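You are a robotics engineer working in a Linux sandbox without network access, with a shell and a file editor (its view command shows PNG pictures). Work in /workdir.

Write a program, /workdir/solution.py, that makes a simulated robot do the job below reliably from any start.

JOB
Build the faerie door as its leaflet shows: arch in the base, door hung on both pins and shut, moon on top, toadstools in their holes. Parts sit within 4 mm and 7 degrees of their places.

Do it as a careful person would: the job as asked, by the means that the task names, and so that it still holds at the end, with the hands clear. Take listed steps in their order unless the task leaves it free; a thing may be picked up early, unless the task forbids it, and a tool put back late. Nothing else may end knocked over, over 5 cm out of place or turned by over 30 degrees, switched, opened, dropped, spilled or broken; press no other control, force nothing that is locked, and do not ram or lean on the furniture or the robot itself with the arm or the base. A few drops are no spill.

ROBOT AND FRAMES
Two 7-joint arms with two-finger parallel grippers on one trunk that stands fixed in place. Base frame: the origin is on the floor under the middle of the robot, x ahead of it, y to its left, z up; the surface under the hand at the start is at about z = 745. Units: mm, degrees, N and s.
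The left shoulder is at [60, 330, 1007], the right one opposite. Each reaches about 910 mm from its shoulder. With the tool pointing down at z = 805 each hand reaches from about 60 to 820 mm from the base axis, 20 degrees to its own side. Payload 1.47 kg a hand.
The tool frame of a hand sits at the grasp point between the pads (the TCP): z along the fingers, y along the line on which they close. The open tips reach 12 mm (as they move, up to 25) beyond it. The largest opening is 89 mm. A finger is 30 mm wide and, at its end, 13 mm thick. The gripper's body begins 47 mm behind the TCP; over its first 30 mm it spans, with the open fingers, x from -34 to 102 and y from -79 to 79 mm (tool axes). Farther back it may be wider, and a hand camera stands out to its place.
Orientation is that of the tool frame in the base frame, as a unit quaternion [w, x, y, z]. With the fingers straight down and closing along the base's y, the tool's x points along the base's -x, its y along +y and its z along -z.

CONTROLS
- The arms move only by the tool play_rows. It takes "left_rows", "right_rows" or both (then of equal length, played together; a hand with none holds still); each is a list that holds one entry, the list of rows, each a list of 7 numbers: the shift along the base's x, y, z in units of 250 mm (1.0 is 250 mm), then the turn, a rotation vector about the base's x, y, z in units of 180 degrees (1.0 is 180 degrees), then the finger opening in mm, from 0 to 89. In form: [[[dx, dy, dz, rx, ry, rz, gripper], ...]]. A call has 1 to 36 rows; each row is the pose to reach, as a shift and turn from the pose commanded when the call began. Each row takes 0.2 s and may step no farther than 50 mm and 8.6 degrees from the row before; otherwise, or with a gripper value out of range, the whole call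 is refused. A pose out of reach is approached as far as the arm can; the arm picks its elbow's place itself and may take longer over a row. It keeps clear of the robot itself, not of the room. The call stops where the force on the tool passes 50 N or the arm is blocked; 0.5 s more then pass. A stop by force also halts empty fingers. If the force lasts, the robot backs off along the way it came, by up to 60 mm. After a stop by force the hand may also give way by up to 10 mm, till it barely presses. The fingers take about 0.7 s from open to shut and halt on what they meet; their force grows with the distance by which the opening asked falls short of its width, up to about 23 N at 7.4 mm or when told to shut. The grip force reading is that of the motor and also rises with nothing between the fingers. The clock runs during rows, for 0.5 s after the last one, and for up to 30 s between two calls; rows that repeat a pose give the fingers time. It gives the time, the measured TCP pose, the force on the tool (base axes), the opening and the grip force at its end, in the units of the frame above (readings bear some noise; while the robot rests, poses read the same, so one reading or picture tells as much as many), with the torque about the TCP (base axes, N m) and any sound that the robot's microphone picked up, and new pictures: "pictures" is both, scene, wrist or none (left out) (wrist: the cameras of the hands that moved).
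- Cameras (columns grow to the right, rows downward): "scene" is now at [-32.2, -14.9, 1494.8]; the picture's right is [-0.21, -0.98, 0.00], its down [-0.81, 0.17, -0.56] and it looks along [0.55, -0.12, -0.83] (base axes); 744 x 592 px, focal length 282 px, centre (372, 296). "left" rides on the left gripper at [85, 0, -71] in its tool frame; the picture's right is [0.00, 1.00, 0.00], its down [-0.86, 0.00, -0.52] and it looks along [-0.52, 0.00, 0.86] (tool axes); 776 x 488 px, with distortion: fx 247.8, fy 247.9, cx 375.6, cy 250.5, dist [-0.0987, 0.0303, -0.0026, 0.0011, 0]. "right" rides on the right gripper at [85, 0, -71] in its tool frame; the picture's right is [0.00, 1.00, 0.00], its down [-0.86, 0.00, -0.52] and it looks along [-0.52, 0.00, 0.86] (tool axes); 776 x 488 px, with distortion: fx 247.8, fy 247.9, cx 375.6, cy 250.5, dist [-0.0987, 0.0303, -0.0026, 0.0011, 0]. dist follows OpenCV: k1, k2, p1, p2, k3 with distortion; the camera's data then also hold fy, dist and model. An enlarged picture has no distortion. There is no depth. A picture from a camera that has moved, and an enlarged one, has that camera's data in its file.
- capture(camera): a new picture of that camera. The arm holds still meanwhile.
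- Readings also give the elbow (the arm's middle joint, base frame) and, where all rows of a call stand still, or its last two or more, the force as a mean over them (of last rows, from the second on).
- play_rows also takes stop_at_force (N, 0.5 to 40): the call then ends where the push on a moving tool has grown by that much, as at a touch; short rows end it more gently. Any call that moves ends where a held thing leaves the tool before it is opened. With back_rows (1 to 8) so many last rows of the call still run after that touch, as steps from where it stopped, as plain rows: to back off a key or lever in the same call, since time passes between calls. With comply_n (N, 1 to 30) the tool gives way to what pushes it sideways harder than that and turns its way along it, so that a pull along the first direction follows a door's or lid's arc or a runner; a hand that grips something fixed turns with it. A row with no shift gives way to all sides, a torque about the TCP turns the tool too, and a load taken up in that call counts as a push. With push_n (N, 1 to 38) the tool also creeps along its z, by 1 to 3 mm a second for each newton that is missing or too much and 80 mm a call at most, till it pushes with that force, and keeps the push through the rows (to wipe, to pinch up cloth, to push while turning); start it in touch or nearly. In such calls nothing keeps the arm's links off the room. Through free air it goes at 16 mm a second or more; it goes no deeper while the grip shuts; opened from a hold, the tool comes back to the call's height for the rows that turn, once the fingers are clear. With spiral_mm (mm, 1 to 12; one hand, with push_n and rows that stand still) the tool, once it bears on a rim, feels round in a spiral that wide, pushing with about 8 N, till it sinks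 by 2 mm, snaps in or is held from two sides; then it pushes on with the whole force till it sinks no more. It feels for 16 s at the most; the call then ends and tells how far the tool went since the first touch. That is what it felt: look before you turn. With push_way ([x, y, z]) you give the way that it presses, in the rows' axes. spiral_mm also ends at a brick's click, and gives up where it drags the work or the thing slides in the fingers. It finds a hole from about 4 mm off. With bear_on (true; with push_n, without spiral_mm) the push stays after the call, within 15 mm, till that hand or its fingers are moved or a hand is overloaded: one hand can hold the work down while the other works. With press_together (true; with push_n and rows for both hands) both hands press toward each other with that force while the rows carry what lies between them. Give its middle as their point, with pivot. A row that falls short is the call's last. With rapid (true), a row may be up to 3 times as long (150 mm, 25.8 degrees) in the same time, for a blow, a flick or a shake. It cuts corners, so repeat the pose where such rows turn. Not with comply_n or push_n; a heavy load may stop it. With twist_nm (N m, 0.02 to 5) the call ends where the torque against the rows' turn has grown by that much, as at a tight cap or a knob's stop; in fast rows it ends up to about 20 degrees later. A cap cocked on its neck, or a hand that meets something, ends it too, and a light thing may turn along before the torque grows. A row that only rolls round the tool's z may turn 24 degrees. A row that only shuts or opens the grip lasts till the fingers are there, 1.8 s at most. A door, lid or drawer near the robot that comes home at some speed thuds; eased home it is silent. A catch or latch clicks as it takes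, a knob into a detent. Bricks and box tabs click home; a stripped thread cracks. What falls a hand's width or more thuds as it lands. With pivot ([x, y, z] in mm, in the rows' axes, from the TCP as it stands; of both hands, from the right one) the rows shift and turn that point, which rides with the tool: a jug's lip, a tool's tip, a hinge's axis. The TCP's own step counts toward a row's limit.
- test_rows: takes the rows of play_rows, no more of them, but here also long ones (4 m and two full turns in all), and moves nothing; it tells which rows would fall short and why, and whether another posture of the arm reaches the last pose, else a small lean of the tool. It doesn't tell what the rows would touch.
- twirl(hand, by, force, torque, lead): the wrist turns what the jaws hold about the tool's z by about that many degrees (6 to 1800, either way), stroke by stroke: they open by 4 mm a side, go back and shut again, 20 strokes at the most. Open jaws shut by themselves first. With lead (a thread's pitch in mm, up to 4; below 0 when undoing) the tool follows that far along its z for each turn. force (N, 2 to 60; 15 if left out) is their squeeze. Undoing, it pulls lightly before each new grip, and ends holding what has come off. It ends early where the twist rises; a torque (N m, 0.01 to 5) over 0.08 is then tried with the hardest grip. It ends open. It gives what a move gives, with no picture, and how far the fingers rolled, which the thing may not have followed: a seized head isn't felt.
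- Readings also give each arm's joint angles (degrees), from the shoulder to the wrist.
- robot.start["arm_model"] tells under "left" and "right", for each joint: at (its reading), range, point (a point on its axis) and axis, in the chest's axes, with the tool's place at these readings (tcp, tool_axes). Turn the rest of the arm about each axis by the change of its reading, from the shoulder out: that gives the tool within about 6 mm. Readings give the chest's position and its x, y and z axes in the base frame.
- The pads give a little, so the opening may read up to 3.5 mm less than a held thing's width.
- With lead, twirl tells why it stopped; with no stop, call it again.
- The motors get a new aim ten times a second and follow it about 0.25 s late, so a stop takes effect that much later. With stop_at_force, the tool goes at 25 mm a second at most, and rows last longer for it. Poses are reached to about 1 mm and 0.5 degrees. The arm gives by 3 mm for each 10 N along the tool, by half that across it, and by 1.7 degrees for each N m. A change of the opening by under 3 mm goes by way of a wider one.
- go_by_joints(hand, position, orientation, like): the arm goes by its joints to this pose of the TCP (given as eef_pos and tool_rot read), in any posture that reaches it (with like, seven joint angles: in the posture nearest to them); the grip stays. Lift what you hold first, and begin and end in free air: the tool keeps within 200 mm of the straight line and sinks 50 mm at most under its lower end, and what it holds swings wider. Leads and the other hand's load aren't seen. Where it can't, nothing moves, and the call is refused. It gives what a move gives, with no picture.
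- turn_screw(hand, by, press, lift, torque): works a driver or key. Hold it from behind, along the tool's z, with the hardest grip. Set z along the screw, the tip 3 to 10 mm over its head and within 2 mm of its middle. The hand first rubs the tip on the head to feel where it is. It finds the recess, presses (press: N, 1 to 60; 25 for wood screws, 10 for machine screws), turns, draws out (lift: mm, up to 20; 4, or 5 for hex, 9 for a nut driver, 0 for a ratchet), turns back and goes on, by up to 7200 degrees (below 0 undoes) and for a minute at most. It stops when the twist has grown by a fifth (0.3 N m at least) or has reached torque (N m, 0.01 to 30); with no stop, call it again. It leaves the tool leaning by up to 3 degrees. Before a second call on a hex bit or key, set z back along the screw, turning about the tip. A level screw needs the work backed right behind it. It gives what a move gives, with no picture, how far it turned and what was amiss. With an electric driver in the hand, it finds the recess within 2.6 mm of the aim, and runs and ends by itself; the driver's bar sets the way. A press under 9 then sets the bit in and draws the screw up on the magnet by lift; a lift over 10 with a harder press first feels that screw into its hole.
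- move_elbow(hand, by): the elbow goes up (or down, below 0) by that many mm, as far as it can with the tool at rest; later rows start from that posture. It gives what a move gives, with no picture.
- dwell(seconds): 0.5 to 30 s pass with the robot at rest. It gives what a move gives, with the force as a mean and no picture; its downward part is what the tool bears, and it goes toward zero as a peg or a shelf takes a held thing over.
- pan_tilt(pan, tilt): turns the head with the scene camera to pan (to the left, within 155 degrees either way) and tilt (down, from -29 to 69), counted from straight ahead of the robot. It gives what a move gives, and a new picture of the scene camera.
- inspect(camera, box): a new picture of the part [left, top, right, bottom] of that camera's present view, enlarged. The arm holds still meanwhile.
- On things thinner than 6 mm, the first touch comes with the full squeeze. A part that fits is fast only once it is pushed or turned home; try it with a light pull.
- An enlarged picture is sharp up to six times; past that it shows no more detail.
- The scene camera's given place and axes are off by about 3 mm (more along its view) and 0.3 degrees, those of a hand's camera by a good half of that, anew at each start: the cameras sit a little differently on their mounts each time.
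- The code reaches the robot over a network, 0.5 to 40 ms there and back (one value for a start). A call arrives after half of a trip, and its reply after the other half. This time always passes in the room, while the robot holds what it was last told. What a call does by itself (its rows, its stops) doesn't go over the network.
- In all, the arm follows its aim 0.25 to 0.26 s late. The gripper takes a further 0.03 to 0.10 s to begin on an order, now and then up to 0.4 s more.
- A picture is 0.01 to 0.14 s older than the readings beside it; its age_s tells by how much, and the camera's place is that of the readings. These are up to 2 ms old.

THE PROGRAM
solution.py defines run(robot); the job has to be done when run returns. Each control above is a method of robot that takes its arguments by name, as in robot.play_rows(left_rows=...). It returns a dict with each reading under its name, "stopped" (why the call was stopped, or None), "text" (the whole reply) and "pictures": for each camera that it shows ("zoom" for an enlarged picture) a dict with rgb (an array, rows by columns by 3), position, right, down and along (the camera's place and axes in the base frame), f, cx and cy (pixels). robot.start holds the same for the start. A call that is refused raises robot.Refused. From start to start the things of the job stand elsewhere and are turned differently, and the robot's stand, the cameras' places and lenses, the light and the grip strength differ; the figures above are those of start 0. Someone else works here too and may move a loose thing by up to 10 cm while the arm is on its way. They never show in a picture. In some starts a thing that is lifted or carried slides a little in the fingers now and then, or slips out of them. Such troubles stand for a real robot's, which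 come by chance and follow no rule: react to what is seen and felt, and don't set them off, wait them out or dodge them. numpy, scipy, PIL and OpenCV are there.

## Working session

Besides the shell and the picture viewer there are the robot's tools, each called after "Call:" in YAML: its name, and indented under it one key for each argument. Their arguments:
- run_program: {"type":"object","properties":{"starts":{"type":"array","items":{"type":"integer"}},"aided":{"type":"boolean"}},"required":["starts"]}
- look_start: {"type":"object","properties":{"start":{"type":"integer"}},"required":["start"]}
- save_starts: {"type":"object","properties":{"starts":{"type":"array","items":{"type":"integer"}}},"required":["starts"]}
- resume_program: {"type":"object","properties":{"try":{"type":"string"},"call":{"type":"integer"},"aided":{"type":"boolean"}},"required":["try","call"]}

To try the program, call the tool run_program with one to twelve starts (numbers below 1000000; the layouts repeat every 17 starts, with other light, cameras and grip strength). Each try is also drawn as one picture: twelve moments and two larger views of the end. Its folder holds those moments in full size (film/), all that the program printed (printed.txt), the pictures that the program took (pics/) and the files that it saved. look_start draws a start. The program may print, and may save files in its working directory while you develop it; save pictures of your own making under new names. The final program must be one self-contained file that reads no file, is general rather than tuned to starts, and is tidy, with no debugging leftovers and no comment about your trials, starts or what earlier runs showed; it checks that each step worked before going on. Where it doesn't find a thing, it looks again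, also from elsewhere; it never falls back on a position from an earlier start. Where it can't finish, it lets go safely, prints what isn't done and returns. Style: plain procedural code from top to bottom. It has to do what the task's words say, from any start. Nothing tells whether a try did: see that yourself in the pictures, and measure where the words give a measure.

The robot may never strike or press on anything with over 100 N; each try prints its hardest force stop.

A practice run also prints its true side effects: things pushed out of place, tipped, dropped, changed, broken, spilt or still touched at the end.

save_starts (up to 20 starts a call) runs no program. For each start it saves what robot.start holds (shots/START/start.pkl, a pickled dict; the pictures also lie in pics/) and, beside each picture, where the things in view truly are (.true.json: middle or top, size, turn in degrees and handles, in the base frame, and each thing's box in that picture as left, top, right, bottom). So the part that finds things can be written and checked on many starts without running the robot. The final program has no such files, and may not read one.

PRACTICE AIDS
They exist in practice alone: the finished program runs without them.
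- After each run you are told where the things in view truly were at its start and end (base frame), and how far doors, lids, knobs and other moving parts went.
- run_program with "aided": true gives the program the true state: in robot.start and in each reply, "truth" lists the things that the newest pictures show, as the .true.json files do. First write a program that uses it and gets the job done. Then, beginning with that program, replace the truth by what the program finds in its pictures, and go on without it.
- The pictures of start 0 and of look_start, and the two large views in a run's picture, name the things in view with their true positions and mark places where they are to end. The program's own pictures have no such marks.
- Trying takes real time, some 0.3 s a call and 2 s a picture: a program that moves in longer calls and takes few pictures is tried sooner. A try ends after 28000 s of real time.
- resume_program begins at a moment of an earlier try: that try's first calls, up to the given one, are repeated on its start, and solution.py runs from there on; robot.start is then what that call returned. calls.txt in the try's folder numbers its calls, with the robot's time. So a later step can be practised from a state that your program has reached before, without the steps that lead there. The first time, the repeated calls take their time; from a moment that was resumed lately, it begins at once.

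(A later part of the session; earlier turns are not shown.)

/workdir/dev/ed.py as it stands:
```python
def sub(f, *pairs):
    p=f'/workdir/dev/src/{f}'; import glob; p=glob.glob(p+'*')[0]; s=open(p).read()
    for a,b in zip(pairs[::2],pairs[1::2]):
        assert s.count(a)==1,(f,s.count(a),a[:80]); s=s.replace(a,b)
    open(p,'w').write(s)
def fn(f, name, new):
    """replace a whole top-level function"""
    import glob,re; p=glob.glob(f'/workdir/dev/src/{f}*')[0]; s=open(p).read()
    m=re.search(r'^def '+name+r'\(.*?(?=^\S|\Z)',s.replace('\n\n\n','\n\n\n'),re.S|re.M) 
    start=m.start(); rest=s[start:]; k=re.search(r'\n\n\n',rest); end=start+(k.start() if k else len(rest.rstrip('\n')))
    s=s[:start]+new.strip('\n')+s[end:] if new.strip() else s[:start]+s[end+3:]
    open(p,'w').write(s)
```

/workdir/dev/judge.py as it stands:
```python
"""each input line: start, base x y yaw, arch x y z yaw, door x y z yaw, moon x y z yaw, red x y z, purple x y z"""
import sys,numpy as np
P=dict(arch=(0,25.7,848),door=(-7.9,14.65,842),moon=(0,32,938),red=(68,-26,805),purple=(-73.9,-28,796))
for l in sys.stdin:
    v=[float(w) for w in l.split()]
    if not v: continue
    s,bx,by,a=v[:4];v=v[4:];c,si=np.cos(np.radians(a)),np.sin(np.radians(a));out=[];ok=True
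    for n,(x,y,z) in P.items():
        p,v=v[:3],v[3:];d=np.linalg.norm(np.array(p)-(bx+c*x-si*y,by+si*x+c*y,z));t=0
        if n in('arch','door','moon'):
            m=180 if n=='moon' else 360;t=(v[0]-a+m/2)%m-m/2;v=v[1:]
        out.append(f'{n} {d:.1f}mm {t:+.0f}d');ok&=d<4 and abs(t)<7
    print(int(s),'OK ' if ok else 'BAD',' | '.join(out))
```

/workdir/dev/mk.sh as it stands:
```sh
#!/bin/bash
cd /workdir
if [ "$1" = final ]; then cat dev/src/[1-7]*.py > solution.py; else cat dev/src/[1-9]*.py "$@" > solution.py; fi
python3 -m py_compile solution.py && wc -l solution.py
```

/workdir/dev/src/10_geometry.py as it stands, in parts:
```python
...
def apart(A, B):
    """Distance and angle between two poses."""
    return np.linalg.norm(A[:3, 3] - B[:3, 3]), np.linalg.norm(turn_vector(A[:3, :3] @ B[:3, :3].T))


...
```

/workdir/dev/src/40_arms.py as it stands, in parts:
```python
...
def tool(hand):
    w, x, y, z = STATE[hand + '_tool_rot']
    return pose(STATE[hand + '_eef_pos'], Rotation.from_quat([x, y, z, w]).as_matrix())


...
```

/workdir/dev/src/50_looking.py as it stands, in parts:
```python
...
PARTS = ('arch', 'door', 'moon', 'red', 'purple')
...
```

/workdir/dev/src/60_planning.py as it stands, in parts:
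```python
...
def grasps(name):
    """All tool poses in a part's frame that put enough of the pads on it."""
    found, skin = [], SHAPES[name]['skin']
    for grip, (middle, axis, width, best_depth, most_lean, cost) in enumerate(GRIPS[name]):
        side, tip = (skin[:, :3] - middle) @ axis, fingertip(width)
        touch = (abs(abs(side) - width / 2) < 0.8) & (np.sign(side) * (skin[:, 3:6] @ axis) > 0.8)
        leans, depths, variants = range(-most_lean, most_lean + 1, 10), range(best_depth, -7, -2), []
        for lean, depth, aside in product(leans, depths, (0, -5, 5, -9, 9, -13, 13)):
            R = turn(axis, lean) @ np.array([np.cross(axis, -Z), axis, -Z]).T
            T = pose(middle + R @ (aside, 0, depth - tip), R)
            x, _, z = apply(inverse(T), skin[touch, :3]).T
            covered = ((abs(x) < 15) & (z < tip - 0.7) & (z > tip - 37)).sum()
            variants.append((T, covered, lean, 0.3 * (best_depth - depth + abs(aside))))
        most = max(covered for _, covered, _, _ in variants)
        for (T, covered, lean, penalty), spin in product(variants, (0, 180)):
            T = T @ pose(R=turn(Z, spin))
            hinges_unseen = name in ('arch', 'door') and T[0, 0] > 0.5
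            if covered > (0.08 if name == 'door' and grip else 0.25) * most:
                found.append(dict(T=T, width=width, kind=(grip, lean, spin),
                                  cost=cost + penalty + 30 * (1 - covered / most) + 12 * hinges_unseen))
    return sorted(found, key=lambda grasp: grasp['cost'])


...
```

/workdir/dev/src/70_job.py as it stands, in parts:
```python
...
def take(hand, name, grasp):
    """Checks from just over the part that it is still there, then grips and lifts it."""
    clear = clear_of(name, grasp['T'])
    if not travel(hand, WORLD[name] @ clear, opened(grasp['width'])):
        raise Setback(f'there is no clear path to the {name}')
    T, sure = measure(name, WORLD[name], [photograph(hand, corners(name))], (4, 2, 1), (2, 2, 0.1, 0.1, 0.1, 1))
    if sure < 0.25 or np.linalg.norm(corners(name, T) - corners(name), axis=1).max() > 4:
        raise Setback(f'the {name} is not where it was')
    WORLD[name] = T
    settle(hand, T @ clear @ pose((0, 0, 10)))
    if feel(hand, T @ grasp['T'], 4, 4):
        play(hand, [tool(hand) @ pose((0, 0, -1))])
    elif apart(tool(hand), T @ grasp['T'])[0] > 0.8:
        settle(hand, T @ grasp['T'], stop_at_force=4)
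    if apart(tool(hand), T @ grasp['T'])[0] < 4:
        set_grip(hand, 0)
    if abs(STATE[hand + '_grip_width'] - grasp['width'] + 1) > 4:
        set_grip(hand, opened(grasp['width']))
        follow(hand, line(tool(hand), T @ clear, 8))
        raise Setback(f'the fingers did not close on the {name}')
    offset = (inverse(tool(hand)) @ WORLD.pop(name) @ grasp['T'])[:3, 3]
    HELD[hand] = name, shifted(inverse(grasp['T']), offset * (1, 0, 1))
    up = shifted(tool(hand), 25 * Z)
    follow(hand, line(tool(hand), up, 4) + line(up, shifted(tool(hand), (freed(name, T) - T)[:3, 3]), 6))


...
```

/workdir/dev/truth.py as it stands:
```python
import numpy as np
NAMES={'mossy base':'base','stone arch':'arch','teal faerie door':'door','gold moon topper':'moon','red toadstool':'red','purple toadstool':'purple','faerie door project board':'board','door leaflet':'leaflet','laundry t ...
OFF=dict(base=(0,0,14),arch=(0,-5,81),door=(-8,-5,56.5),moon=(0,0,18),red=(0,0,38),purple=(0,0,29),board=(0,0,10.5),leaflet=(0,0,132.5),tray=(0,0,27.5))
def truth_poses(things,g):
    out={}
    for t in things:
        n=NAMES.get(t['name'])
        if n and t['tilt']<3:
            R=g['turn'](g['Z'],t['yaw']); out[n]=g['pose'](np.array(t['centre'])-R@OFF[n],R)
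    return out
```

View /workdir/runs/064_start248/film.png

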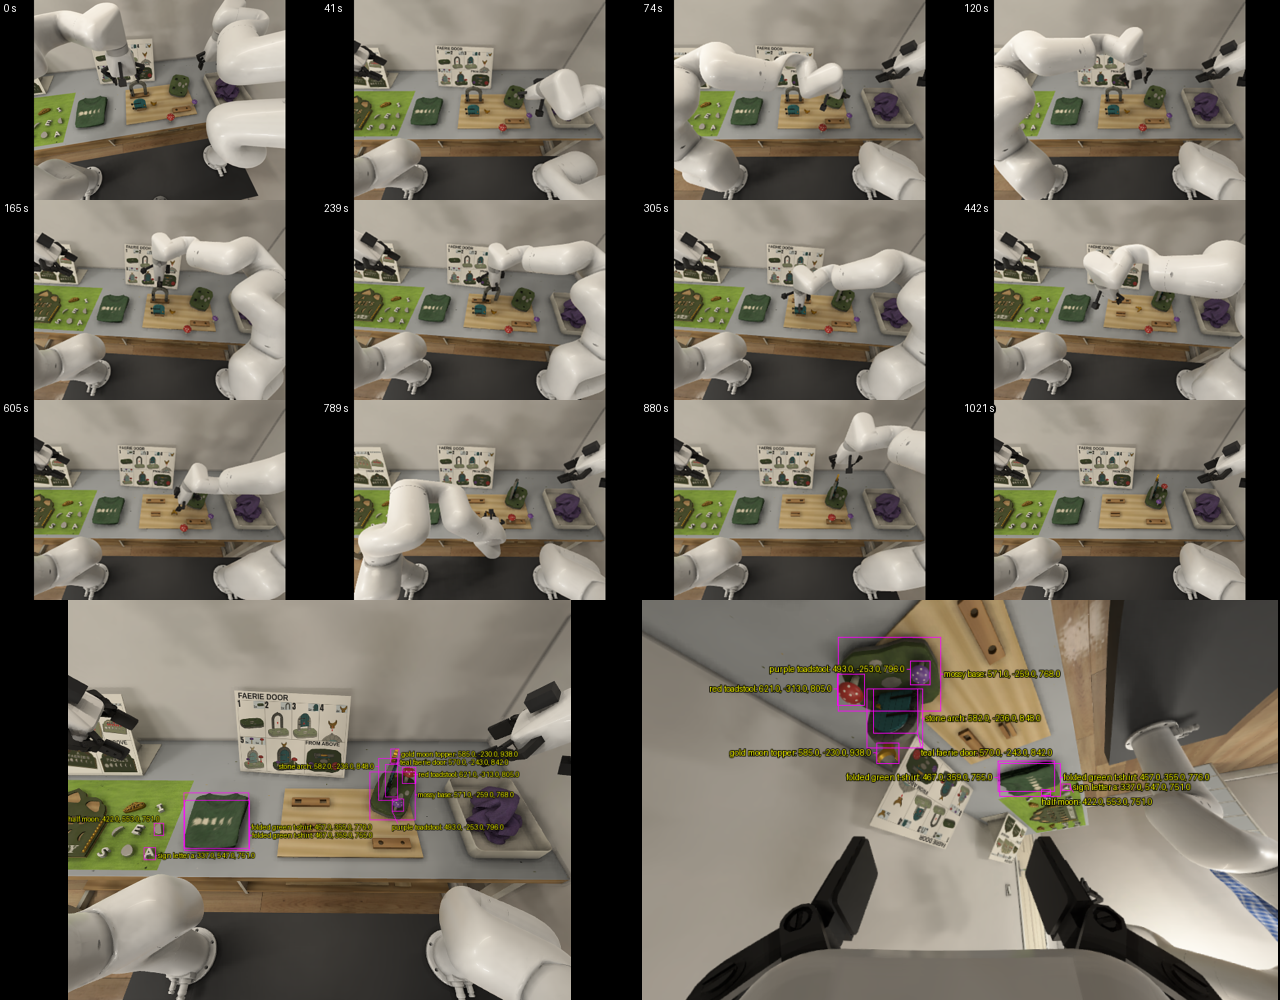

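Call:
run_program:
  starts: [259,260,261,262,263,264,265,266,267,268,269,270]

```text
start 259: the program ran to its end; ended at 566 s after 248 calls; force stops 0; side effects: none; picture: runs/065_start259/film.png
truly, at the start (base frame, mm): mossy base middle [560.0, -49.0, 768.0], turned -9.0 degrees; stone arch middle [531.0, 184.0, 835.0], turned -90.0 degrees; teal faerie door middle [423.0, 192.0, 810.0], turned -90.0 degrees; gold moon topper middle [463.0, 115.0, 772.0], turned -39.0 degrees; red toadstool middle [462.0, -211.0, 783.0], turned -55.0 degrees; purple toadstool middle [292.0, -29.0, 774.0], turned -140.0 degrees; faerie door project board middle [468.0, 54.0, 755.0], turned -90.0 degrees; purple t-shirt middle [481.0, -438.0, 783.0]; door leaflet middle [762.0, 295.0, 878.0], turned -92.0 degrees; laundry tray middle [477.0, -430.0, 772.0], turned -90.0 degrees; folded green t-shirt middle [457.0, 505.0, 776.0], turned -89.0 degrees; folded green t-shirt middle [467.0, 510.0, 755.0], turned -91.0 degrees
truly, at the end (base frame, mm): mossy base middle [560.0, -49.0, 768.0], turned -9.0 degrees; stone arch middle [565.0, -25.0, 848.0], turned -9.0 degrees; teal faerie door middle [555.0, -34.0, 842.0], turned -8.0 degrees; gold moon topper middle [565.0, -19.0, 938.0], turned -8.0 degrees; red toadstool middle [623.0, -86.0, 805.0], turned -51.0 degrees; purple toadstool middle [482.0, -67.0, 796.0], turned 155.0 degrees; folded green t-shirt middle [457.0, 505.0, 776.0], turned -89.0 degrees; purple t-shirt middle [481.0, -438.0, 783.0]; folded green t-shirt middle [467.0, 510.0, 755.0], turned -91.0 degrees; laundry tray middle [477.0, -430.0, 772.0], turned -90.0 degrees
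purple: the purple is not where it was
The faerie door is built.
calls 248 pics 107 clock 565.6 real 492

start 260: the program ran to its end; ended at 644 s after 272 calls; force stops 0; side effects: none; picture: runs/065_start260/film.png
truly, at the start (base frame, mm): mossy base middle [509.0, -199.0, 768.0], turned -44.0 degrees; stone arch middle [489.0, 83.0, 835.0], turned -90.0 degrees; teal faerie door middle [380.0, 91.0, 810.0], turned -90.0 degrees; gold moon topper middle [338.0, -303.0, 752.0], turned -138.0 degrees; red toadstool middle [261.0, 58.0, 783.0], turned -77.0 degrees; purple toadstool middle [442.0, -33.0, 783.0], turned -170.0 degrees; door leaflet middle [693.0, 227.0, 878.0], turned -88.0 degrees; faerie door project board middle [424.0, -47.0, 755.0], turned -90.0 degrees; folded green t-shirt middle [407.0, 405.0, 776.0], turned -89.0 degrees; purple t-shirt middle [431.0, -538.0, 783.0]; folded green t-shirt middle [417.0, 410.0, 755.0], turned -91.0 degrees; laundry tray middle [427.0, -530.0, 772.0], turned -90.0 degrees
truly, at the end (base frame, mm): mossy base middle [509.0, -199.0, 768.0], turned -44.0 degrees; stone arch middle [527.0, -182.0, 848.0], turned -45.0 degrees; teal faerie door middle [514.0, -184.0, 842.0], turned -44.0 degrees; gold moon topper middle [532.0, -177.0, 938.0], turned -43.0 degrees; red toadstool middle [539.0, -266.0, 805.0], turned -75.0 degrees; purple toadstool middle [436.0, -169.0, 796.0], turned -171.0 degrees; folded green t-shirt middle [407.0, 405.0, 776.0], turned -89.0 degrees; folded green t-shirt middle [417.0, 410.0, 755.0], turned -91.0 degrees; purple t-shirt middle [431.0, -538.0, 783.0]
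The faerie door is built.
calls 272 pics 110 clock 643.8 real 582

start 261: the program ran to its end; ended at 1057 s after 462 calls; force stops 0; side effects: none; picture: runs/065_start261/film.png
truly, at the start (base frame, mm): mossy base middle [626.0, -206.0, 768.0], turned -68.0 degrees; stone arch middle [581.0, 40.0, 835.0], turned -90.0 degrees; teal faerie door middle [472.0, 48.0, 810.0], turned -90.0 degrees; gold moon topper middle [341.0, -273.0, 760.0], turned -156.0 degrees; red toadstool middle [379.0, -313.0, 766.0], turned -175.0 degrees; purple toadstool middle [338.0, -204.0, 774.0], turned 13.0 degrees; faerie door project board middle [517.0, -90.0, 755.0], turned -90.0 degrees; door leaflet middle [823.0, 140.0, 878.0], turned -90.0 degrees; folded green t-shirt middle [507.0, 355.0, 776.0], turned -89.0 degrees; folded green t-shirt middle [517.0, 359.0, 755.0], turned -91.0 degrees; purple t-shirt middle [531.0, -588.0, 783.0]; laundry tray middle [527.0, -580.0, 772.0], turned -90.0 degrees
truly, at the end (base frame, mm): mossy base middle [625.0, -206.0, 768.0], turned -68.0 degrees; stone arch middle [648.0, -197.0, 848.0], turned -68.0 degrees; teal faerie door middle [636.0, -193.0, 842.0], turned -67.0 degrees; gold moon topper middle [654.0, -194.0, 938.0], turned -68.0 degrees; red toadstool middle [626.0, -280.0, 805.0], turned 168.0 degrees; purple toadstool middle [571.0, -149.0, 796.0], turned 13.0 degrees; folded green t-shirt middle [507.0, 355.0, 776.0], turned -89.0 degrees; folded green t-shirt middle [517.0, 359.0, 755.0], turned -91.0 degrees; sign letter a middle [387.0, 547.0, 751.0], turned -70.0 degrees
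door: the door left the fingers
door: the door left the fingers
door: the door left the fingers
moon: the fingers did not close on the moon
moon: the moon left the fingers
The faerie door is built.
calls 462 pics 173 clock 1057.3 real 893

start 262: the program ran to its end; ended at 623 s after 260 calls; force stops 0; side effects: none; picture: runs/065_start262/film.png
truly, at the start (base frame, mm): mossy base middle [614.0, -78.0, 768.0], turned 91.0 degrees; stone arch middle [580.0, 140.0, 835.0], turned -90.0 degrees; teal faerie door middle [472.0, 148.0, 810.0], turned -90.0 degrees; gold moon topper middle [346.0, 112.0, 763.0], turned -75.0 degrees; red toadstool middle [479.0, 57.0, 792.0], turned 71.0 degrees; purple toadstool middle [378.0, -123.0, 783.0], turned -103.0 degrees; folded green t-shirt middle [507.0, 456.0, 776.0], turned -89.0 degrees; faerie door project board middle [517.0, 10.0, 755.0], turned -90.0 degrees; folded green t-shirt middle [517.0, 460.0, 755.0], turned -91.0 degrees; purple t-shirt middle [531.0, -488.0, 783.0]; laundry tray middle [527.0, -480.0, 772.0], turned -90.0 degrees
truly, at the end (base frame, mm): mossy base middle [614.0, -78.0, 768.0], turned 91.0 degrees; stone arch middle [589.0, -78.0, 848.0], turned 91.0 degrees; teal faerie door middle [600.0, -85.0, 842.0], turned 92.0 degrees; gold moon topper middle [582.0, -78.0, 938.0], turned -89.0 degrees; red toadstool middle [639.0, -9.0, 805.0], turned 10.0 degrees; purple toadstool middle [645.0, -151.0, 796.0], turned -104.0 degrees; folded green t-shirt middle [507.0, 456.0, 776.0], turned -89.0 degrees; folded green t-shirt middle [517.0, 460.0, 755.0], turned -91.0 degrees; purple t-shirt middle [531.0, -488.0, 783.0]
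red: the red is not where it was
The faerie door is built.
calls 260 pics 101 clock 622.8 real 520

start 263: the program ran to its end; ended at 542 s after 227 calls; force stops 0; side effects: none; picture: runs/065_start263/film.png
truly, at the start (base frame, mm): mossy base middle [490.0, -262.0, 768.0], turned -97.0 degrees; stone arch middle [521.0, 8.0, 835.0], turned -90.0 degrees; teal faerie door middle [413.0, 15.0, 810.0], turned -90.0 degrees; gold moon topper middle [633.0, -165.0, 763.0], turned 58.0 degrees; red toadstool middle [638.0, -81.0, 783.0], turned 9.0 degrees; purple toadstool middle [373.0, -399.0, 774.0], turned -138.0 degrees; faerie door project board middle [459.0, -123.0, 755.0], turned -90.0 degrees; folded green t-shirt middle [457.0, 305.0, 776.0], turned -89.0 degrees; folded green t-shirt middle [467.0, 310.0, 755.0], turned -91.0 degrees; door leaflet middle [786.0, 111.0, 878.0], turned -91.0 degrees; purple t-shirt middle [481.0, -638.0, 783.0]; laundry tray middle [477.0, -630.0, 772.0], turned -90.0 degrees
truly, at the end (base frame, mm): mossy base middle [490.0, -262.0, 768.0], turned -97.0 degrees; stone arch middle [514.0, -265.0, 848.0], turned -97.0 degrees; teal faerie door middle [505.0, -256.0, 842.0], turned -97.0 degrees; gold moon topper middle [521.0, -266.0, 938.0], turned 83.0 degrees; red toadstool middle [454.0, -327.0, 805.0], turned 14.0 degrees; purple toadstool middle [471.0, -185.0, 796.0], turned -140.0 degrees; folded green t-shirt middle [457.0, 305.0, 776.0], turned -89.0 degrees; folded green t-shirt middle [467.0, 310.0, 755.0], turned -91.0 degrees; half moon middle [422.0, 503.0, 751.0], turned -65.0 degrees; sign letter a middle [337.0, 497.0, 751.0], turned -70.0 degrees
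The faerie door is built.
calls 227 pics 98 clock 542.0 real 510

start 264: the program ran to its end; ended at 753 s after 310 calls; force stops 0; side effects: none; picture: runs/065_start264/film.png
truly, at the start (base frame, mm): mossy base middle [633.0, -77.0, 768.0], turned -22.0 degrees; stone arch middle [582.0, 199.0, 835.0], turned -90.0 degrees; teal faerie door middle [473.0, 207.0, 810.0], turned -90.0 degrees; gold moon topper middle [343.0, 49.0, 763.0], turned 48.0 degrees; red toadstool middle [444.0, 106.0, 792.0], turned 72.0 degrees; purple toadstool middle [353.0, -148.0, 774.0], turned -32.0 degrees; door leaflet middle [807.0, 267.0, 878.0], turned -96.0 degrees; folded green t-shirt middle [507.0, 506.0, 776.0], turned -89.0 degrees; folded green t-shirt middle [517.0, 510.0, 755.0], turned -91.0 degrees; faerie door project board middle [519.0, 69.0, 755.0], turned -90.0 degrees; purple t-shirt middle [531.0, -438.0, 783.0]; laundry tray middle [527.0, -430.0, 772.0], turned -90.0 degrees
truly, at the end (base frame, mm): mossy base middle [633.0, -77.0, 768.0], turned -22.0 degrees; stone arch middle [643.0, -54.0, 848.0], turned -22.0 degrees; teal faerie door middle [632.0, -61.0, 842.0], turned -21.0 degrees; gold moon topper middle [645.0, -48.0, 938.0], turned -22.0 degrees; red toadstool middle [687.0, -127.0, 805.0], turned 76.0 degrees; purple toadstool middle [555.0, -76.0, 796.0], turned -37.0 degrees; folded green t-shirt middle [507.0, 506.0, 776.0], turned -89.0 degrees; purple t-shirt middle [531.0, -438.0, 783.0]; folded green t-shirt middle [517.0, 510.0, 755.0], turned -91.0 degrees
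purple: the purple is not where it was
purple: the purple left the fingers
The faerie door is built.
calls 310 pics 126 clock 752.9 real 634

start 265: the program ran to its end; ended at 639 s after 309 calls; force stops 0; side effects: none; picture: runs/065_start265/film.png
truly, at the start (base frame, mm): mossy base middle [571.0, -259.0, 768.0], turned -26.0 degrees; stone arch middle [531.0, 40.0, 835.0], turned -90.0 degrees; teal faerie door middle [422.0, 48.0, 810.0], turned -90.0 degrees; gold moon topper middle [442.0, -49.0, 772.0], turned 76.0 degrees; red toadstool middle [307.0, -134.0, 783.0], turned -164.0 degrees; purple toadstool middle [391.0, -312.0, 783.0], turned -21.0 degrees; faerie door project board middle [467.0, -90.0, 755.0], turned -90.0 degrees; purple t-shirt middle [481.0, -588.0, 783.0]; laundry tray middle [477.0, -580.0, 772.0], turned -90.0 degrees; door leaflet middle [779.0, 113.0, 878.0], turned -95.0 degrees; folded green t-shirt middle [457.0, 355.0, 776.0], turned -89.0 degrees; folded green t-shirt middle [467.0, 359.0, 755.0], turned -91.0 degrees
truly, at the end (base frame, mm): mossy base middle [571.0, -259.0, 768.0], turned -26.0 degrees; stone arch middle [582.0, -236.0, 848.0], turned -26.0 degrees; teal faerie door middle [571.0, -243.0, 842.0], turned -25.0 degrees; gold moon topper middle [585.0, -231.0, 938.0], turned 153.0 degrees; red toadstool middle [621.0, -312.0, 805.0], turned -161.0 degrees; purple toadstool middle [493.0, -253.0, 796.0], turned -163.0 degrees; folded green t-shirt middle [457.0, 355.0, 776.0], turned -89.0 degrees; folded green t-shirt middle [467.0, 359.0, 755.0], turned -91.0 degrees; half moon middle [422.0, 553.0, 751.0], turned -65.0 degrees; sign letter a middle [337.0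, 547.0, 751.0], turned -70.0 degrees
purple: there is no clear path for the purple
The faerie door is built.
calls 309 pics 135 clock 638.5 real 564

start 266: the program ran to its end; ended at 512 s after 243 calls; force stops 0; side effects: none; picture: runs/065_start266/film.png
truly, at the start (base frame, mm): mossy base middle [480.0, -65.0, 768.0], turned -134.0 degrees; stone arch middle [484.0, 213.0, 835.0], turned -92.0 degrees; teal faerie door middle [376.0, 225.0, 810.0], turned -92.0 degrees; gold moon topper middle [307.0, 163.0, 772.0], turned -128.0 degrees; red toadstool middle [322.0, -233.0, 783.0], turned 139.0 degrees; purple toadstool middle [408.0, 138.0, 783.0], turned 166.0 degrees; faerie door project board middle [416.0, 85.0, 755.0], turned -92.0 degrees; purple t-shirt middle [431.0, -438.0, 783.0]; laundry tray middle [427.0, -430.0, 772.0], turned -90.0 degrees; door leaflet middle [731.0, 200.0, 878.0], turned -89.0 degrees
truly, at the end (base frame, mm): mossy base middle [480.0, -65.0, 768.0], turned -134.0 degrees; stone arch middle [497.0, -83.0, 848.0], turned -134.0 degrees; teal faerie door middle [495.0, -70.0, 842.0], turned -133.0 degrees; gold moon topper middle [502.0, -87.0, 938.0], turned -134.0 degrees; red toadstool middle [413.0, -95.0, 805.0], turned -173.0 degrees; purple toadstool middle [510.0, 8.0, 796.0], turned 165.0 degrees; purple t-shirt middle [431.0, -438.0, 783.0]; folded green t-shirt middle [407.0, 505.0, 776.0], turned -89.0 degrees; laundry tray middle [427.0, -430.0, 772.0], turned -90.0 degrees; folded green t-shirt middle [417.0, 510.0, 755.0], turned -91.0 degrees
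The faerie door is built.
calls 243 pics 109 clock 512.1 real 437

start 267: the program ran to its end; ended at 520 s after 227 calls; force stops 0; side effects: none; picture: runs/065_start267/film.png
truly, at the start (base frame, mm): mossy base middle [506.0, -314.0, 768.0], turned -147.0 degrees; stone arch middle [594.0, 11.0, 835.0], turned -97.0 degrees; teal faerie door middle [487.0, 33.0, 810.0], turned -97.0 degrees; gold moon topper middle [496.0, -68.0, 772.0], turned -113.0 degrees; red toadstool middle [346.0, -216.0, 783.0], turned 123.0 degrees; purple toadstool middle [377.0, -92.0, 783.0], turned 131.0 degrees; purple t-shirt middle [531.0, -588.0, 783.0]; laundry tray middle [527.0, -580.0, 772.0], turned -90.0 degrees; faerie door project board middle [514.0, -110.0, 755.0], turned -97.0 degrees
truly, at the end (base frame, mm): mossy base middle [506.0, -314.0, 768.0], turned -147.0 degrees; stone arch middle [520.0, -335.0, 848.0], turned -147.0 degrees; teal faerie door middle [521.0, -322.0, 842.0], turned -146.0 degrees; gold moon topper middle [523.0, -341.0, 938.0], turned -147.0 degrees; red toadstool middle [435.0, -330.0, 805.0], turned 125.0 degrees; purple toadstool middle [552.0, -250.0, 796.0], turned 137.0 degrees; folded green t-shirt middle [507.0, 355.0, 776.0], turned -89.0 degrees; folded green t-shirt middle [517.0, 359.0, 755.0], turned -91.0 degrees; sign letter a middle [387.0, 547.0, 751.0], turned -70.0 degrees
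The faerie door is built.
calls 227 pics 99 clock 520.1 real 456

start 268: the program ran to its end; ended at 565 s after 254 calls; force stops 0; side effects: none; picture: runs/065_start268/film.png
truly, at the start (base frame, mm): mossy base middle [481.0, -158.0, 768.0], turned 161.0 degrees; stone arch middle [513.0, 103.0, 835.0], turned -94.0 degrees; teal faerie door middle [405.0, 119.0, 810.0], turned -94.0 degrees; gold moon topper middle [620.0, 96.0, 763.0], turned -90.0 degrees; red toadstool middle [305.0, -9.0, 792.0], turned -121.0 degrees; purple toadstool middle [365.0, -344.0, 774.0], turned -115.0 degrees; faerie door project board middle [440.0, -22.0, 755.0], turned -94.0 degrees; purple t-shirt middle [481.0, -538.0, 783.0]; laundry tray middle [477.0, -530.0, 772.0], turned -90.0 degrees
truly, at the end (base frame, mm): mossy base middle [481.0, -158.0, 768.0], turned 161.0 degrees; stone arch middle [473.0, -182.0, 848.0], turned 161.0 degrees; teal faerie door middle [484.0, -174.0, 842.0], turned 161.0 degrees; gold moon topper middle [471.0, -188.0, 938.0], turned 161.0 degrees; red toadstool middle [426.0, -111.0, 805.0], turned -119.0 degrees; purple toadstool middle [561.0, -154.0, 796.0], turned -121.0 degrees; folded green t-shirt middle [457.0, 405.0, 776.0], turned -89.0 degrees; folded green t-shirt middle [467.0, 410.0, 755.0], turned -91.0 degrees
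The faerie door is built.
calls 254 pics 103 clock 565.0 real 507

start 269: the program ran to its end; ended at 660 s after 278 calls; force stops 0; side effects: none; picture: runs/065_start269/film.png
truly, at the start (base frame, mm): mossy base middle [544.0, -176.0, 768.0], turned -7.0 degrees; stone arch middle [480.0, 90.0, 835.0], turned -90.0 degrees; teal faerie door middle [372.0, 98.0, 810.0], turned -90.0 degrees; gold moon topper middle [251.0, -76.0, 763.0], turned 58.0 degrees; red toadstool middle [503.0, -50.0, 792.0], turned -34.0 degrees; purple toadstool middle [390.0, 16.0, 783.0], turned 121.0 degrees; faerie door project board middle [417.0, -40.0, 755.0], turned -90.0 degrees; purple t-shirt middle [431.0, -538.0, 783.0]; laundry tray middle [427.0, -530.0, 772.0], turned -90.0 degrees; folded green t-shirt middle [407.0, 405.0, 776.0], turned -89.0 degrees; door leaflet middle [732.0, 179.0, 878.0], turned -86.0 degrees
truly, at the end (base frame, mm): mossy base middle [544.0, -176.0, 768.0], turned -7.0 degrees; stone arch middle [548.0, -152.0, 848.0], turned -7.0 degrees; teal faerie door middle [539.0, -161.0, 842.0], turned -6.0 degrees; gold moon topper middle [548.0, -145.0, 938.0], turned -6.0 degrees; red toadstool middle [609.0, -211.0, 805.0], turned -1.0 degrees; purple toadstool middle [468.0, -196.0, 796.0], turned 125.0 degrees; folded green t-shirt middle [407.0, 405.0, 776.0], turned -89.0 degrees; folded green t-shirt middle [417.0, 410.0, 755.0], turned -91.0 degrees; purple t-shirt middle [431.0, -538.0, 783.0]
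red: the red is not where it was
The faerie door is built.
calls 278 pics 114 clock 660.0 real 562

start 270: the program ran to its end; ended at 960 s after 373 calls; force stops 0; side effects: none; picture: runs/065_start270/film.png
truly, at the start (base frame, mm): mossy base middle [489.0, -66.0, 768.0], turned -154.0 degrees; stone arch middle [488.0, 109.0, 835.0], turned -91.0 degrees; teal faerie door middle [380.0, 118.0, 810.0], turned -91.0 degrees; gold moon topper middle [262.0, 51.0, 763.0], turned 141.0 degrees; red toadstool middle [604.0, 148.0, 762.0], turned 98.0 degrees; purple toadstool middle [234.0, -173.0, 774.0], turned -16.0 degrees; faerie door project board middle [422.0, -20.0, 755.0], turned -91.0 degrees; door leaflet middle [738.0, 209.0, 878.0], turned -89.0 degrees; folded green t-shirt middle [407.0, 455.0, 776.0], turned -89.0 degrees; folded green t-shirt middle [417.0, 460.0, 755.0], turned -91.0 degrees
truly, at the end (base frame, mm): mossy base middle [489.0, -66.0, 768.0], turned -154.0 degrees; stone arch middle [500.0, -88.0, 848.0], turned -154.0 degrees; teal faerie door middle [503.0, -75.0, 842.0], turned -154.0 degrees; gold moon topper middle [503.0, -94.0, 938.0], turned -154.0 degrees; red toadstool middle [416.0, -72.0, 805.0], turned 92.0 degrees; purple toadstool middle [543.0, -8.0, 796.0], turned -140.0 degrees; folded green t-shirt middle [407.0, 455.0, 776.0], turned -89.0 degrees; folded green t-shirt middle [417.0, 460.0, 755.0], turned -91.0 degrees; purple t-shirt middle [431.0, -488.0, 783.0]; laundry tray middle [427.0, -480.0, 772.0], turned -90.0 degrees
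purple: the purple is not where it was
purple: the left arm did not get there (None)
purple: the left arm did not get there (None)
purple: the fingers did not close on the purple
purple: the fingers did not close on the purple
purple: the fingers did not close on the purple
purple: the fingers did not close on the purple
purple: the fingers did not close on the purple
purple: the purple left the fingers
The faerie door is built.
calls 373 pics 128 clock 960.2 real 772
```

```bash
cd /workdir; python3 dev/judge.py <<'E'
259 560 -49 -9 565 -25 848 -9 555 -34 842 -8 565 -19 938 -8 623 -86 805 482 -67 796
260 509 -199 -44 527 -182 848 -45 514 -184 842 -44 532 -177 938 -43 539 -266 805 436 -169 796
261 625 -206 -68 648 -197 848 -68 636 -193 842 -67 654 -194 938 -68 626 -280 805 571 -149 796
262 614 -78 91 589 -78 848 91 600 -85 842 92 582 -78 938 -89 639 -9 805 645 -151 796
263 490 -262 -97 514 -265 848 -97 505 -256 842 -97 521 -266 938 83 454 -327 805 471 -185 796
264 633 -77 -22 643 -54 848 -22 632 -61 842 -21 645 -48 938 -22 687 -127 805 555 -76 796
265 571 -259 -26 582 -236 848 -26 571 -243 842 -25 585 -231 938 153 621 -312 805 493 -253 796
266 480 -65 -134 497 -83 848 -134 495 -70 842 -133 502 -87 938 -134 413 -95 805 510 8 796
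267 506 -314 -147 520 -335 848 -147 521 -322 842 -146 523 -341 938 -147 435 -330 805 552 -250 796
268 481 -158 161 473 -182 848 161 484 -174 842 161 471 -188 938 161 426 -111 805 561 -154 796
269 544 -176 -7 548 -152 848 -7 539 -161 842 -6 548 -145 938 -6 609 -211 805 468 -196 796
270 489 -66 -154 500 -88 848 -154 503 -75 842 -154 503 -94 938 -154 416 -72 805 543 -8 796
E
awk '/fit_part purple/{f=1} f' runs/065_start270/log.txt | grep -v 'sure 0\.[012]\|plan_move\|next_move\|locate' | awk '/take|!!|HEARD|purple \[/ || (/play/ && /far along|short|reach|block/)' | cut -c1-230 | head -70
```

```text
259 OK  arch 1.7mm +0d | door 0.9mm +1d | moon 1.6mm +1d | red 0.7mm +0d | purple 2.0mm +0d
260 OK  arch 1.5mm -1d | door 1.1mm +0d | moon 1.3mm +1d | red 1.4mm +0d | purple 1.3mm +0d
261 OK  arch 1.0mm +0d | door 0.4mm +1d | moon 0.7mm +0d | red 1.3mm +0d | purple 1.1mm +0d
262 OK  arch 0.8mm +0d | door 1.3mm +1d | moon 0.6mm +0d | red 0.6mm +0d | purple 1.8mm +0d
263 OK  arch 1.5mm +0d | door 0.5mm +0d | moon 0.8mm +0d | red 2.0mm +0d | purple 0.3mm +0d
264 OK  arch 0.9mm +0d | door 1.0mm +1d | moon 0.7mm +0d | red 0.8mm +0d | purple 1.2mm +0d
265 OK  arch 0.3mm +0d | door 0.9mm +1d | moon 0.8mm -1d | red 0.3mm +0d | purple 1.4mm +0d
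266 OK  arch 1.5mm +0d | door 1.1mm +1d | moon 1.0mm +0d | red 1.4mm +0d | purple 1.3mm +0d
267 OK  arch 0.6mm +0d | door 0.4mm +1d | moon 0.5mm +0d | red 0.8mm +0d | purple 0.8mm +0d
268 OK  arch 0.5mm +0d | door 0.5mm +0d | moon 0.5mm +0d | red 0.9mm +0d | purple 1.9mm +0d
269 OK  arch 1.7mm +0d | door 1.2mm +1d | moon 0.8mm +1d | red 1.1mm +0d | purple 1.4mm +0d
270 OK  arch 1.1mm +0d | door 0.9mm +0d | moon 0.8mm +0d | red 0.7mm +0d | purple 0.5mm +0d
212  414s    measure purple [#79,#80] <233.5,-172.7,744.7 yaw-52.4 z(0.000,-0.004,1.00)> sure 0.67 moved [0.5 0.9] 
212  414s    measure purple [#79,#80] <232.1,-174.1,841.4 yaw-52.3 z(0.031,0.024,-1.00)> sure 0.48 moved [2.3 2.3] 
212  419s   take left purple grasp(0, 0, 180)c0<0.0,0.0,56.0 yaw-90.0 z(0.000,0.000,-1.00)> 
216  425s    HEARD heard: thud
217  427s    !! take the purple is not where it was
236  467s    measure purple [#86,#87] <234.9,-202.8,749.4 yaw-167.8 z(0.241,-0.932,0.27)> sure 0.70 moved [1.3 1.4] 
236  480s   take left purple grasp(0, -70, 180)c1<0.0,9.4,51.4 yaw-90.0 z(0.000,-0.940,-0.34)> 
238  486s    measure purple [#88] <234.8,-203.5,749.4 yaw14.4 z(0.240,-0.932,0.27)> sure 0.66 moved [0.7 0.1] 
242  489s    play l 11 <246.5,-249.0,772.4 yaw-75.6 z(-0.018,0.072,-1.00)> e [ 1.  -1.   4.6] 0.4 F [ 0.3  0.9 -0.4] w 50.1 q [ 58  45  19  86 -16  56   6] 4 ose now lies on the row's line, as far along as the tool got 
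245  491s    !! take the fingers did not close on the purple
250  502s    measure purple [#89,#90] <234.5,-203.1,748.2 yaw14.5 z(0.240,-0.931,0.27)> sure 0.73 moved [1.3 0.2] 
250  502s    measure purple [#89,#90] <256.6,-294.2,773.2 yaw12.6 z(-0.210,0.952,-0.22)> sure 0.30 moved [3.4 3.5] 
250  512s   take left purple grasp(0, -70, 180)c1<0.0,9.4,51.4 yaw-90.0 z(0.000,-0.940,-0.34)> 
252  518s    measure purple [#91] <234.6,-202.4,748.2 yaw14.4 z(0.239,-0.932,0.27)> sure 0.75 moved [0.7 0.1] 
256  521s    play l 11 <246.2,-247.8,771.3 yaw-75.6 z(-0.017,0.069,-1.00)> e [-0.1 -0.3  6.4] 0.3 F [0.  0.4 1.2] w 50.1 q [ 56  45  22  86 -18  57   7] 4 ose now lies on the row's line, as far along as the tool got 
259  523s    !! take the fingers did not close on the purple
264  533s    measure purple [#92,#93] <234.7,-202.8,749.1 yaw14.4 z(0.239,-0.932,0.27)> sure 0.72 moved [0.9 0.1] 
264  543s   take left purple grasp(0, -80, 180)c1<0.0,9.8,49.7 yaw-90.0 z(0.000,-0.985,-0.17)> 
266  549s    measure purple [#94] <234.9,-203.3,749.1 yaw14.3 z(0.238,-0.932,0.27)> sure 0.67 moved [0.5 0. ] 
270  551s    play l 11 <246.1,-247.1,772.1 yaw-75.7 z(0.025,-0.099,-0.99)> e [-0.8 -0.9  4.4] 0.4 F [0.  0.2 0.8] w 49.9 q [ 53  39  22 100 -21  40  10] 4 ose now lies on the row's line, as far along as the tool got 
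273  553s    !! take the fingers did not close on the purple
278  562s    measure purple [#95,#96] <234.9,-203.0,749.6 yaw14.3 z(0.238,-0.934,0.27)> sure 0.72 moved [0.6 0.4] 
278  572s   take left purple grasp(0, -80, 180)c1<0.0,9.8,49.7 yaw-90.0 z(0.000,-0.985,-0.17)> 
280  578s    measure purple [#97] <234.9,-203.2,749.6 yaw14.3 z(0.237,-0.934,0.27)> sure 0.68 moved [0.2 0. ] 
283  580s    play l 11 <246.1,-247.1,772.3 yaw-75.7 z(0.023,-0.091,-1.00)> e [-0.6  1.1  4.2] 0.3 F [-0.3  0.4 -0.7] w 50.1 q [ 52  39  23 100 -22  40  10] 4 ose now lies on the row's line, as far along as the tool got 
286  583s    !! take the fingers did not close on the purple
291  593s    measure purple [#98,#99] <234.7,-203.1,748.6 yaw14.4 z(0.239,-0.932,0.27)> sure 0.71 moved [1.  0.5] 
291  606s   take left purple grasp(0, -90, 180)c1<0.0,12.0,48.0 yaw-26.6 z(0.000,-1.000,-0.00)> 
293  614s    measure purple [#100] <234.8,-203.3,748.6 yaw14.4 z(0.239,-0.932,0.27)> sure 0.74 moved [0.1 0. ] 
295  616s    play l 11 <245.4,-244.8,773.2 yaw-75.6 z(0.068,-0.265,-0.96)> e [-0.   0.8  4.4] 0.4 F [-0.8  0.7  1.2] w 49.8 q [ 51  34  21 111 -25  22  13] 4 ose now lies on the row's line, as far along as the tool got 
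298  618s    !! take the fingers did not close on the purple
303  627s    measure purple [#101,#102] <234.6,-203.1,748.6 yaw14.4 z(0.240,-0.932,0.27)> sure 0.72 moved [0.3 0.1] 
303  643s   take left purple grasp(1, -80, 180)c18<0.0,17.3,25.1 yaw-90.0 z(0.000,-0.985,-0.17)> 
305  651s    measure purple [#103] <234.6,-203.4,748.6 yaw14.4 z(0.239,-0.932,0.27)> sure 0.72 moved [0.3 0. ] 
318  677s    !! put the purple left the fingers
336  713s    measure purple [#111,#112] <376.5,53.8,759.0 yaw110.6 z(0.962,-0.039,0.27)> sure 0.55 moved [3.8 2.2] 
336  713s    measure purple [#111,#112] <469.8,47.4,783.7 yaw105.3 z(-0.967,0.098,-0.24)> sure 0.30 moved [1.6 4.5] 
336  716s   take left purple grasp(0, -50, 180)c1<0.0,9.2,55.7 yaw-90.0 z(0.000,-0.766,-0.64)> 
338  719s    measure purple [#113] <376.9,53.5,759.0 yaw87.7 z(0.962,-0.039,0.27)> sure 0.40 moved [0.5 0. ] 
358  752s     play l 15 <538.9,1.3,822.1 yaw-63.1 z(0.326,-0.692,-0.64)> e [0.5 0.1 1.9] 0.2 F [-1.4 -0.5 -0.7] w 34.6 q [   5   25   28  121  106   18 -138] 3 ose now lies on the row's line, as far along as the tool got 
368  767s    measure purple [#124,#125] <542.8,-7.7,766.2 yaw25.9 z(0.013,-0.001,1.00)> sure 0.86 moved [1.2 1.3] 
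368  767s    measure purple [#124,#125] <544.3,-8.1,862.6 yaw25.9 z(-0.016,0.007,-1.00)> sure 0.50 moved [2.5 1.5] 
373  772s   measure purple [#126,#127,#128] <543.1,-7.5,766.6 yaw25.9 z(0.012,-0.008,1.00)> sure 0.81 moved [0.5 0.4] 
```

```bash
cd /workdir; grep -n 'did not get there' -B4 runs/065_start270/log.txt | cut -c1-220; echo; grep -n 'no clear path' -B22 -A6 runs/065_start265/log.txt | cut -c1-200 | grep -v 'measure'; echo;  grep 'take\|!!\|shove\|HEARD\| put ' runs/065_start261/log.txt | grep -v next_move | cut -c1-150
```

```text
349-222  436s    measure purple [#82,#83] <241.5,-174.8,850.2 yaw22.5 z(-0.139,0.052,-0.99)> sure 0.00 moved [11.2  8.5] 
350-222  437s    search purple -> [<235.0,-203.3,750.6 yaw-168.1 z(0.234,-0.940,0.25)>,0.88] (1.0s)
351-224  442s    play l 47 <251.1,-244.2,890.5 yaw-120.0 z(0.000,0.000,-1.00)> e [-0.1 -0.8  0.1] 0.4 F [ 0.5  0.1 -1.1] w 88.8 q [ 49  33  30  88 -17  63 -38]   
352-226  448s    play l 30 <252.5,-255.6,890.5 yaw150.0 z(0.000,0.000,-1.00)> e [-13.1  38.   65.7] 59.2 F [ 0.1  0.4 -0.2] w 88.8 q [ 42  25  37  91 -16  69 -69]   
353:226  448s    !! locate the left arm did not get there (None)
--
355-227  449s    play l 9 <239.5,-217.6,1086.2 yaw-150.8 z(-0.004,-0.001,-1.00)> e [ 2.2  0.8 -2.7] 0.2 F [0.3 0.5 0.5] w 88.8 q [ 45  25  38  70 -15  90 -71]   
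356-227  449s   locate purple 
357-228  452s    play l 26 <251.1,-244.2,890.5 yaw-120.0 z(0.000,0.000,-1.00)> e [-2.6 -0.8  3.4] 0.2 F [-0.1 -0.3 -0.4] w 88.8 q [ 49  33  30  88 -18  64 -38]   
358-231  457s    play l 40 <232.6,-229.3,888.2 yaw120.0 z(0.129,-0.224,-0.97)> e [ 0.3 26.7 83.1] 89.6 F [0.4 0.8 0. ] w 88.8 q [ 40  18  37  99 -14  64 -69]   
359:231  457s    !! locate the left arm did not get there (None)

292-225  436s  fit_part -> True
293-225  436s  fit_part purple 
294-225  436s   locate purple 
295-227  441s    play r 45 <404.4,-290.0,930.5 yaw60.0 z(-0.129,-0.224,-0.97)> e [-0.7  0.5  0.8] 0.3 F [-0.7  0.5 -0.2] w 88.7 q [-24 -16  36 136  -2  67 -50]   
296-229  444s    play r 27 <368.7,-299.2,930.5 yaw150.0 z(0.224,-0.129,-0.97)> e [ 0.8  0.4 -0.3] 0.3 F [ 0.  -0.1 -0.4] w 88.7 q [   0  -40   12  161   -2   47 -139]   
299-230  446s   locate -> True
300-230  452s    plan_move purple -> [right,grasp(0, 0, 180)c0<0.0,0.0,56.0 yaw-90.0 z(0.000,0.000,-1.00)>,goal(base<-73.9,-28.0,13.0 yaw-40.0 z(0.000,0.000,1.00)>)] (6.1s)
301-230  452s   next_move purple -> [purple,right,grasp(0, 0, 180)c0<0.0,0.0,56.0 yaw-90.0 z(0.000,0.000,-1.00)>,goal(base<-73.9,-28.0,13.0 yaw-40.0 z(0.000,0.000,1.00)>)] (6.1s)
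302-230  452s   take right purple grasp(0, 0, 180)c0<0.0,0.0,56.0 yaw-90.0 z(0.000,0.000,-1.00)> 
303-232  458s    play r 53 <391.0,-311.8,856.2 yaw-153.3 z(-0.001,-0.001,-1.00)> e [-0.4  0.3 -0.5] 0.3 F [ 0.2 -0.1 -0.9] w 49.5 q [-69 -48  71 150  52  63 116]   
305-235  461s    play r 1 <391.0,-312.2,846.2 yaw-153.3 z(-0.001,-0.001,-1.00)> e [-0.9  0.8  0.2] 0.2 F [ 0.5 -0.6 -1.1] w 49.5 q [-34 -19  39 154  18  42 143]   
306-236  461s    play r 1 <391.0,-312.2,846.2 yaw-153.3 z(-0.001,-0.001,-1.00)> e [ 0.8 -0.8  0.6] 0.1 F [-1.3 -0.4  0.4] w 49.5 q [-35 -19  39 154  18  42 143]   
307-237  462s    play r 1 <391.0,-312.2,846.2 yaw-153.3 z(-0.001,-0.001,-1.00)> e [-0.1  0.8 -1.1] 0.1 F [-0.1  0.5  0.8] w 49.5 q [-35 -19  39 154  18  42 143]   
308-238  463s    play r 10 <390.9,-312.2,808.9 yaw-153.3 z(-0.001,-0.001,-1.00)> e [ 0.9 -0.8  0.1] 0.4 F [-0.4  0.  -0.8] w 49.5 q [-37 -11  42 156  14  33 146] 4  
309-239  463s    play r 1 <390.9,-312.2,808.9 yaw-153.3 z(-0.001,-0.001,-1.00)> e [-0.5  0.1  0.5] 0.4 F [-0.4  0.7 -0.7] w 49.5 q [-37 -12  43 156  14  33 147] 4  
310-240  465s    play r 6 <390.4,-312.1,809.4 yaw-153.2 z(-0.000,-0.008,-1.00)> e [0. 0. 0.] 0.0 F [ 0.2 -0.3  0.2] w 34.8 q [-37 -12  42 156  14  33 147]   
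311-241  466s    play r 11 <390.4,-312.1,834.4 yaw-153.2 z(-0.000,-0.008,-1.00)> e [1.2 0.4 0.6] 0.3 F [-0.2  0.3  0.2] w 34.8 q [-35 -16  40 154  16  40 145]   
312-241  466s   put right goal(base<-73.9,-28.0,13.0 yaw-40.0 z(0.000,0.000,1.00)>) 
313-244  471s    hold purple #102 [0.5, 0.64] shift [-1.   0.2 -1. ] turn [-0.8 -0.6  0. ] [0.51, 0.51, 0.51] 
314:244  471s    !! put there is no clear path for the purple
315-244  471s   recover 
316-244  471s    put_down right 
317-244  471s     put right goal(board<170.0,-95.2,9.0 yaw-120.0 z(0.000,0.000,1.00)>) 
318-247  477s      hold purple #105 [0.51, 0.65] shift [ 0.  0. -0.] turn [-0.5  0.1 -0. ] [0.51, 0.5, 0.29, 0.51] 
319-249  484s      play r 39 <373.7,-259.9,843.5 yaw60.1 z(-0.015,0.020,-1.00)> e [0.8 0.8 0.2] 0.3 F [ 0.7  0.2 -0.8] w 34.8 q [  6 -16   6 156   4  40 -52] 3  
320-250  485s      play r 4 <373.7,-259.9,843.5 yaw60.1 z(-0.015,0.020,-1.00)> e [ 0.8 -0.3  0. ] 0.5 F [0.6 0.3 0.4] w 34.8 q [  6 -16   6 156   4  40 -52]   

 45  144s   take right arch grasp(0, 0, 0)c5<0.0,0.0,141.7 yaw180.0 z(0.000,0.000,-1.00)> 
 56  159s   put right goal(base<0.0,32.0,13.7 yaw0.0 z(0.000,0.000,1.00)>) 
 82  207s   take right door grasp(0, 0, 0)c4<0.0,0.0,104.4 yaw180.0 z(0.000,0.000,-1.00)> 
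 91  217s   put right goal(arch<-27.0,-59.3,18.0 yaw-70.0 z(0.000,0.000,1.00)>) 
 95  223s    !! put the door left the fingers
112  263s   take right door grasp(1, 80, 0)c18<0.0,-10.9,48.9 yaw90.0 z(0.000,0.985,-0.17)> 
126  275s    !! take the door left the fingers
145  310s   take right door grasp(1, 80, 0)c18<0.0,-10.9,48.9 yaw90.0 z(0.000,0.985,-0.17)> 
157  321s    !! take the door left the fingers
174  367s   take left door grasp(1, 60, 0)c24<0.0,-12.1,48.2 yaw90.0 z(0.000,0.866,-0.50)> 
183  376s   put left goal(board<-130.0,-40.0,9.0 yaw0.0 z(0.000,0.000,1.00)>) 
219  439s   take right door grasp(0, 10, 0)c5<1.1,0.0,104.3 yaw180.0 z(-0.174,0.000,-0.98)> 
230  451s   put right goal(arch<-27.0,-59.3,18.0 yaw-70.0 z(0.000,0.000,1.00)>) 
279  569s   take right red grasp(1, -80, 180)c24<0.0,16.4,36.9 yaw-90.0 z(0.000,-0.985,-0.17)> 
286  582s   put right goal(board<0.0,12.6,15.5 yaw0.0 z(0.000,-0.961,0.28)>) 
307  631s   take right moon grasp(0, -70, 0)c7<-19.4,0.0,14.1 yaw180.0 z(0.940,0.000,-0.34)> 
315  643s    !! take the fingers did not close on the moon
320  653s   take left moon grasp(0, -50, 180)c19<-11.6,0.0,28.5 yaw0.0 z(0.766,0.000,-0.64)> 
331  671s   put left goal(board<-68.2,-99.9,9.0 yaw-30.0 z(0.000,0.000,1.00)>) 
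336  693s    !! put the moon left the fingers
355  729s   take right moon grasp(2, 0, 180)c6<0.0,0.0,35.6 yaw-90.0 z(0.000,0.000,-1.00)> 
366  741s   put right goal(arch<0.0,0.0,153.0 yaw180.0 z(0.000,0.000,1.00)>) 
393  787s   take right red grasp(0, -40, 180)c0<0.0,4.3,67.8 yaw-90.0 z(0.000,-0.643,-0.77)> 
400  796s   put right goal(base<68.0,-26.0,13.0 yaw-140.0 z(0.000,0.000,1.00)>) 
427  844s   take right purple grasp(0, 0, 0)c0<0.0,0.0,56.0 yaw90.0 z(0.000,0.000,-1.00)> 
435  853s   put right goal(base<-73.9,-28.0,13.0 yaw160.0 z(0.000,0.000,1.00)>) 
```

```bash
cd /workdir; cp -r dev/src dev/src_bak_065; cat > /tmp/e.py <<'E'
exec(open('/workdir/dev/ed.py').read())
sub('60',"""    \"\"\"All tool poses in a part's frame that put enough of the pads on it.\"\"\"
""","""    \"\"\"All tool poses in a part's frame that put enough of the pads on it; slack is how far short each still holds.\"\"\"
""",
"variants.append((T, covered, lean, 0.3 * (best_depth - depth + abs(aside))))","variants.append((T, covered, lean, depth, 0.3 * (best_depth - depth + abs(aside))))",
"most = max(covered for _, covered, _, _ in variants)","most = max(covered for _, covered, *_ in variants)",
"for (T, covered, lean, penalty), spin in","for (T, covered, lean, depth, penalty), spin in",
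"found.append(dict(T=T, width=width, kind=(grip, lean, spin),\n","found.append(dict(T=T, width=width, kind=(grip, lean, spin), slack=min(max(depth - 7, 4), 9),\n")
sub('70',"    if apart(tool(hand), T @ grasp['T'])[0] < 4:\n","    if apart(tool(hand), T @ grasp['T'])[0] < grasp['slack']:\n")
E
python3 /tmp/e.py; diff -r dev/src dev/src_bak_065; dev/mk.sh; awk 'length>120' dev/src/[1-7]*; python3 - <<'E'
exec(open('/workdir/dev/plantest.py').read().split("if __name__")[0])
for n in PARTS: print(n, len(grasps(n)), grasps(n)[0]['slack'])
E
```

```text
diff -r dev/src/60_planning.py dev/src_bak_065/60_planning.py
20c20
<     """All tool poses in a part's frame that put enough of the pads on it; slack is how far short each still holds."""
---
>     """All tool poses in a part's frame that put enough of the pads on it."""
31,33c31,33
<             variants.append((T, covered, lean, depth, 0.3 * (best_depth - depth + abs(aside))))
<         most = max(covered for _, covered, *_ in variants)
<         for (T, covered, lean, depth, penalty), spin in product(variants, (0, 180)):
---
>             variants.append((T, covered, lean, 0.3 * (best_depth - depth + abs(aside))))
>         most = max(covered for _, covered, _, _ in variants)
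>         for (T, covered, lean, penalty), spin in product(variants, (0, 180)):
37c37
<                 found.append(dict(T=T, width=width, kind=(grip, lean, spin), slack=min(max(depth - 7, 4), 9),
---
>                 found.append(dict(T=T, width=width, kind=(grip, lean, spin),
diff -r dev/src/70_job.py dev/src_bak_065/70_job.py
27c27
<     if apart(tool(hand), T @ grasp['T'])[0] < grasp['slack']:
---
>     if apart(tool(hand), T @ grasp['T'])[0] < 4:
2253 solution.py
arch 8640 9
door 4436 9
moon 10410 4
red 7672 9
purple 7580 9
```

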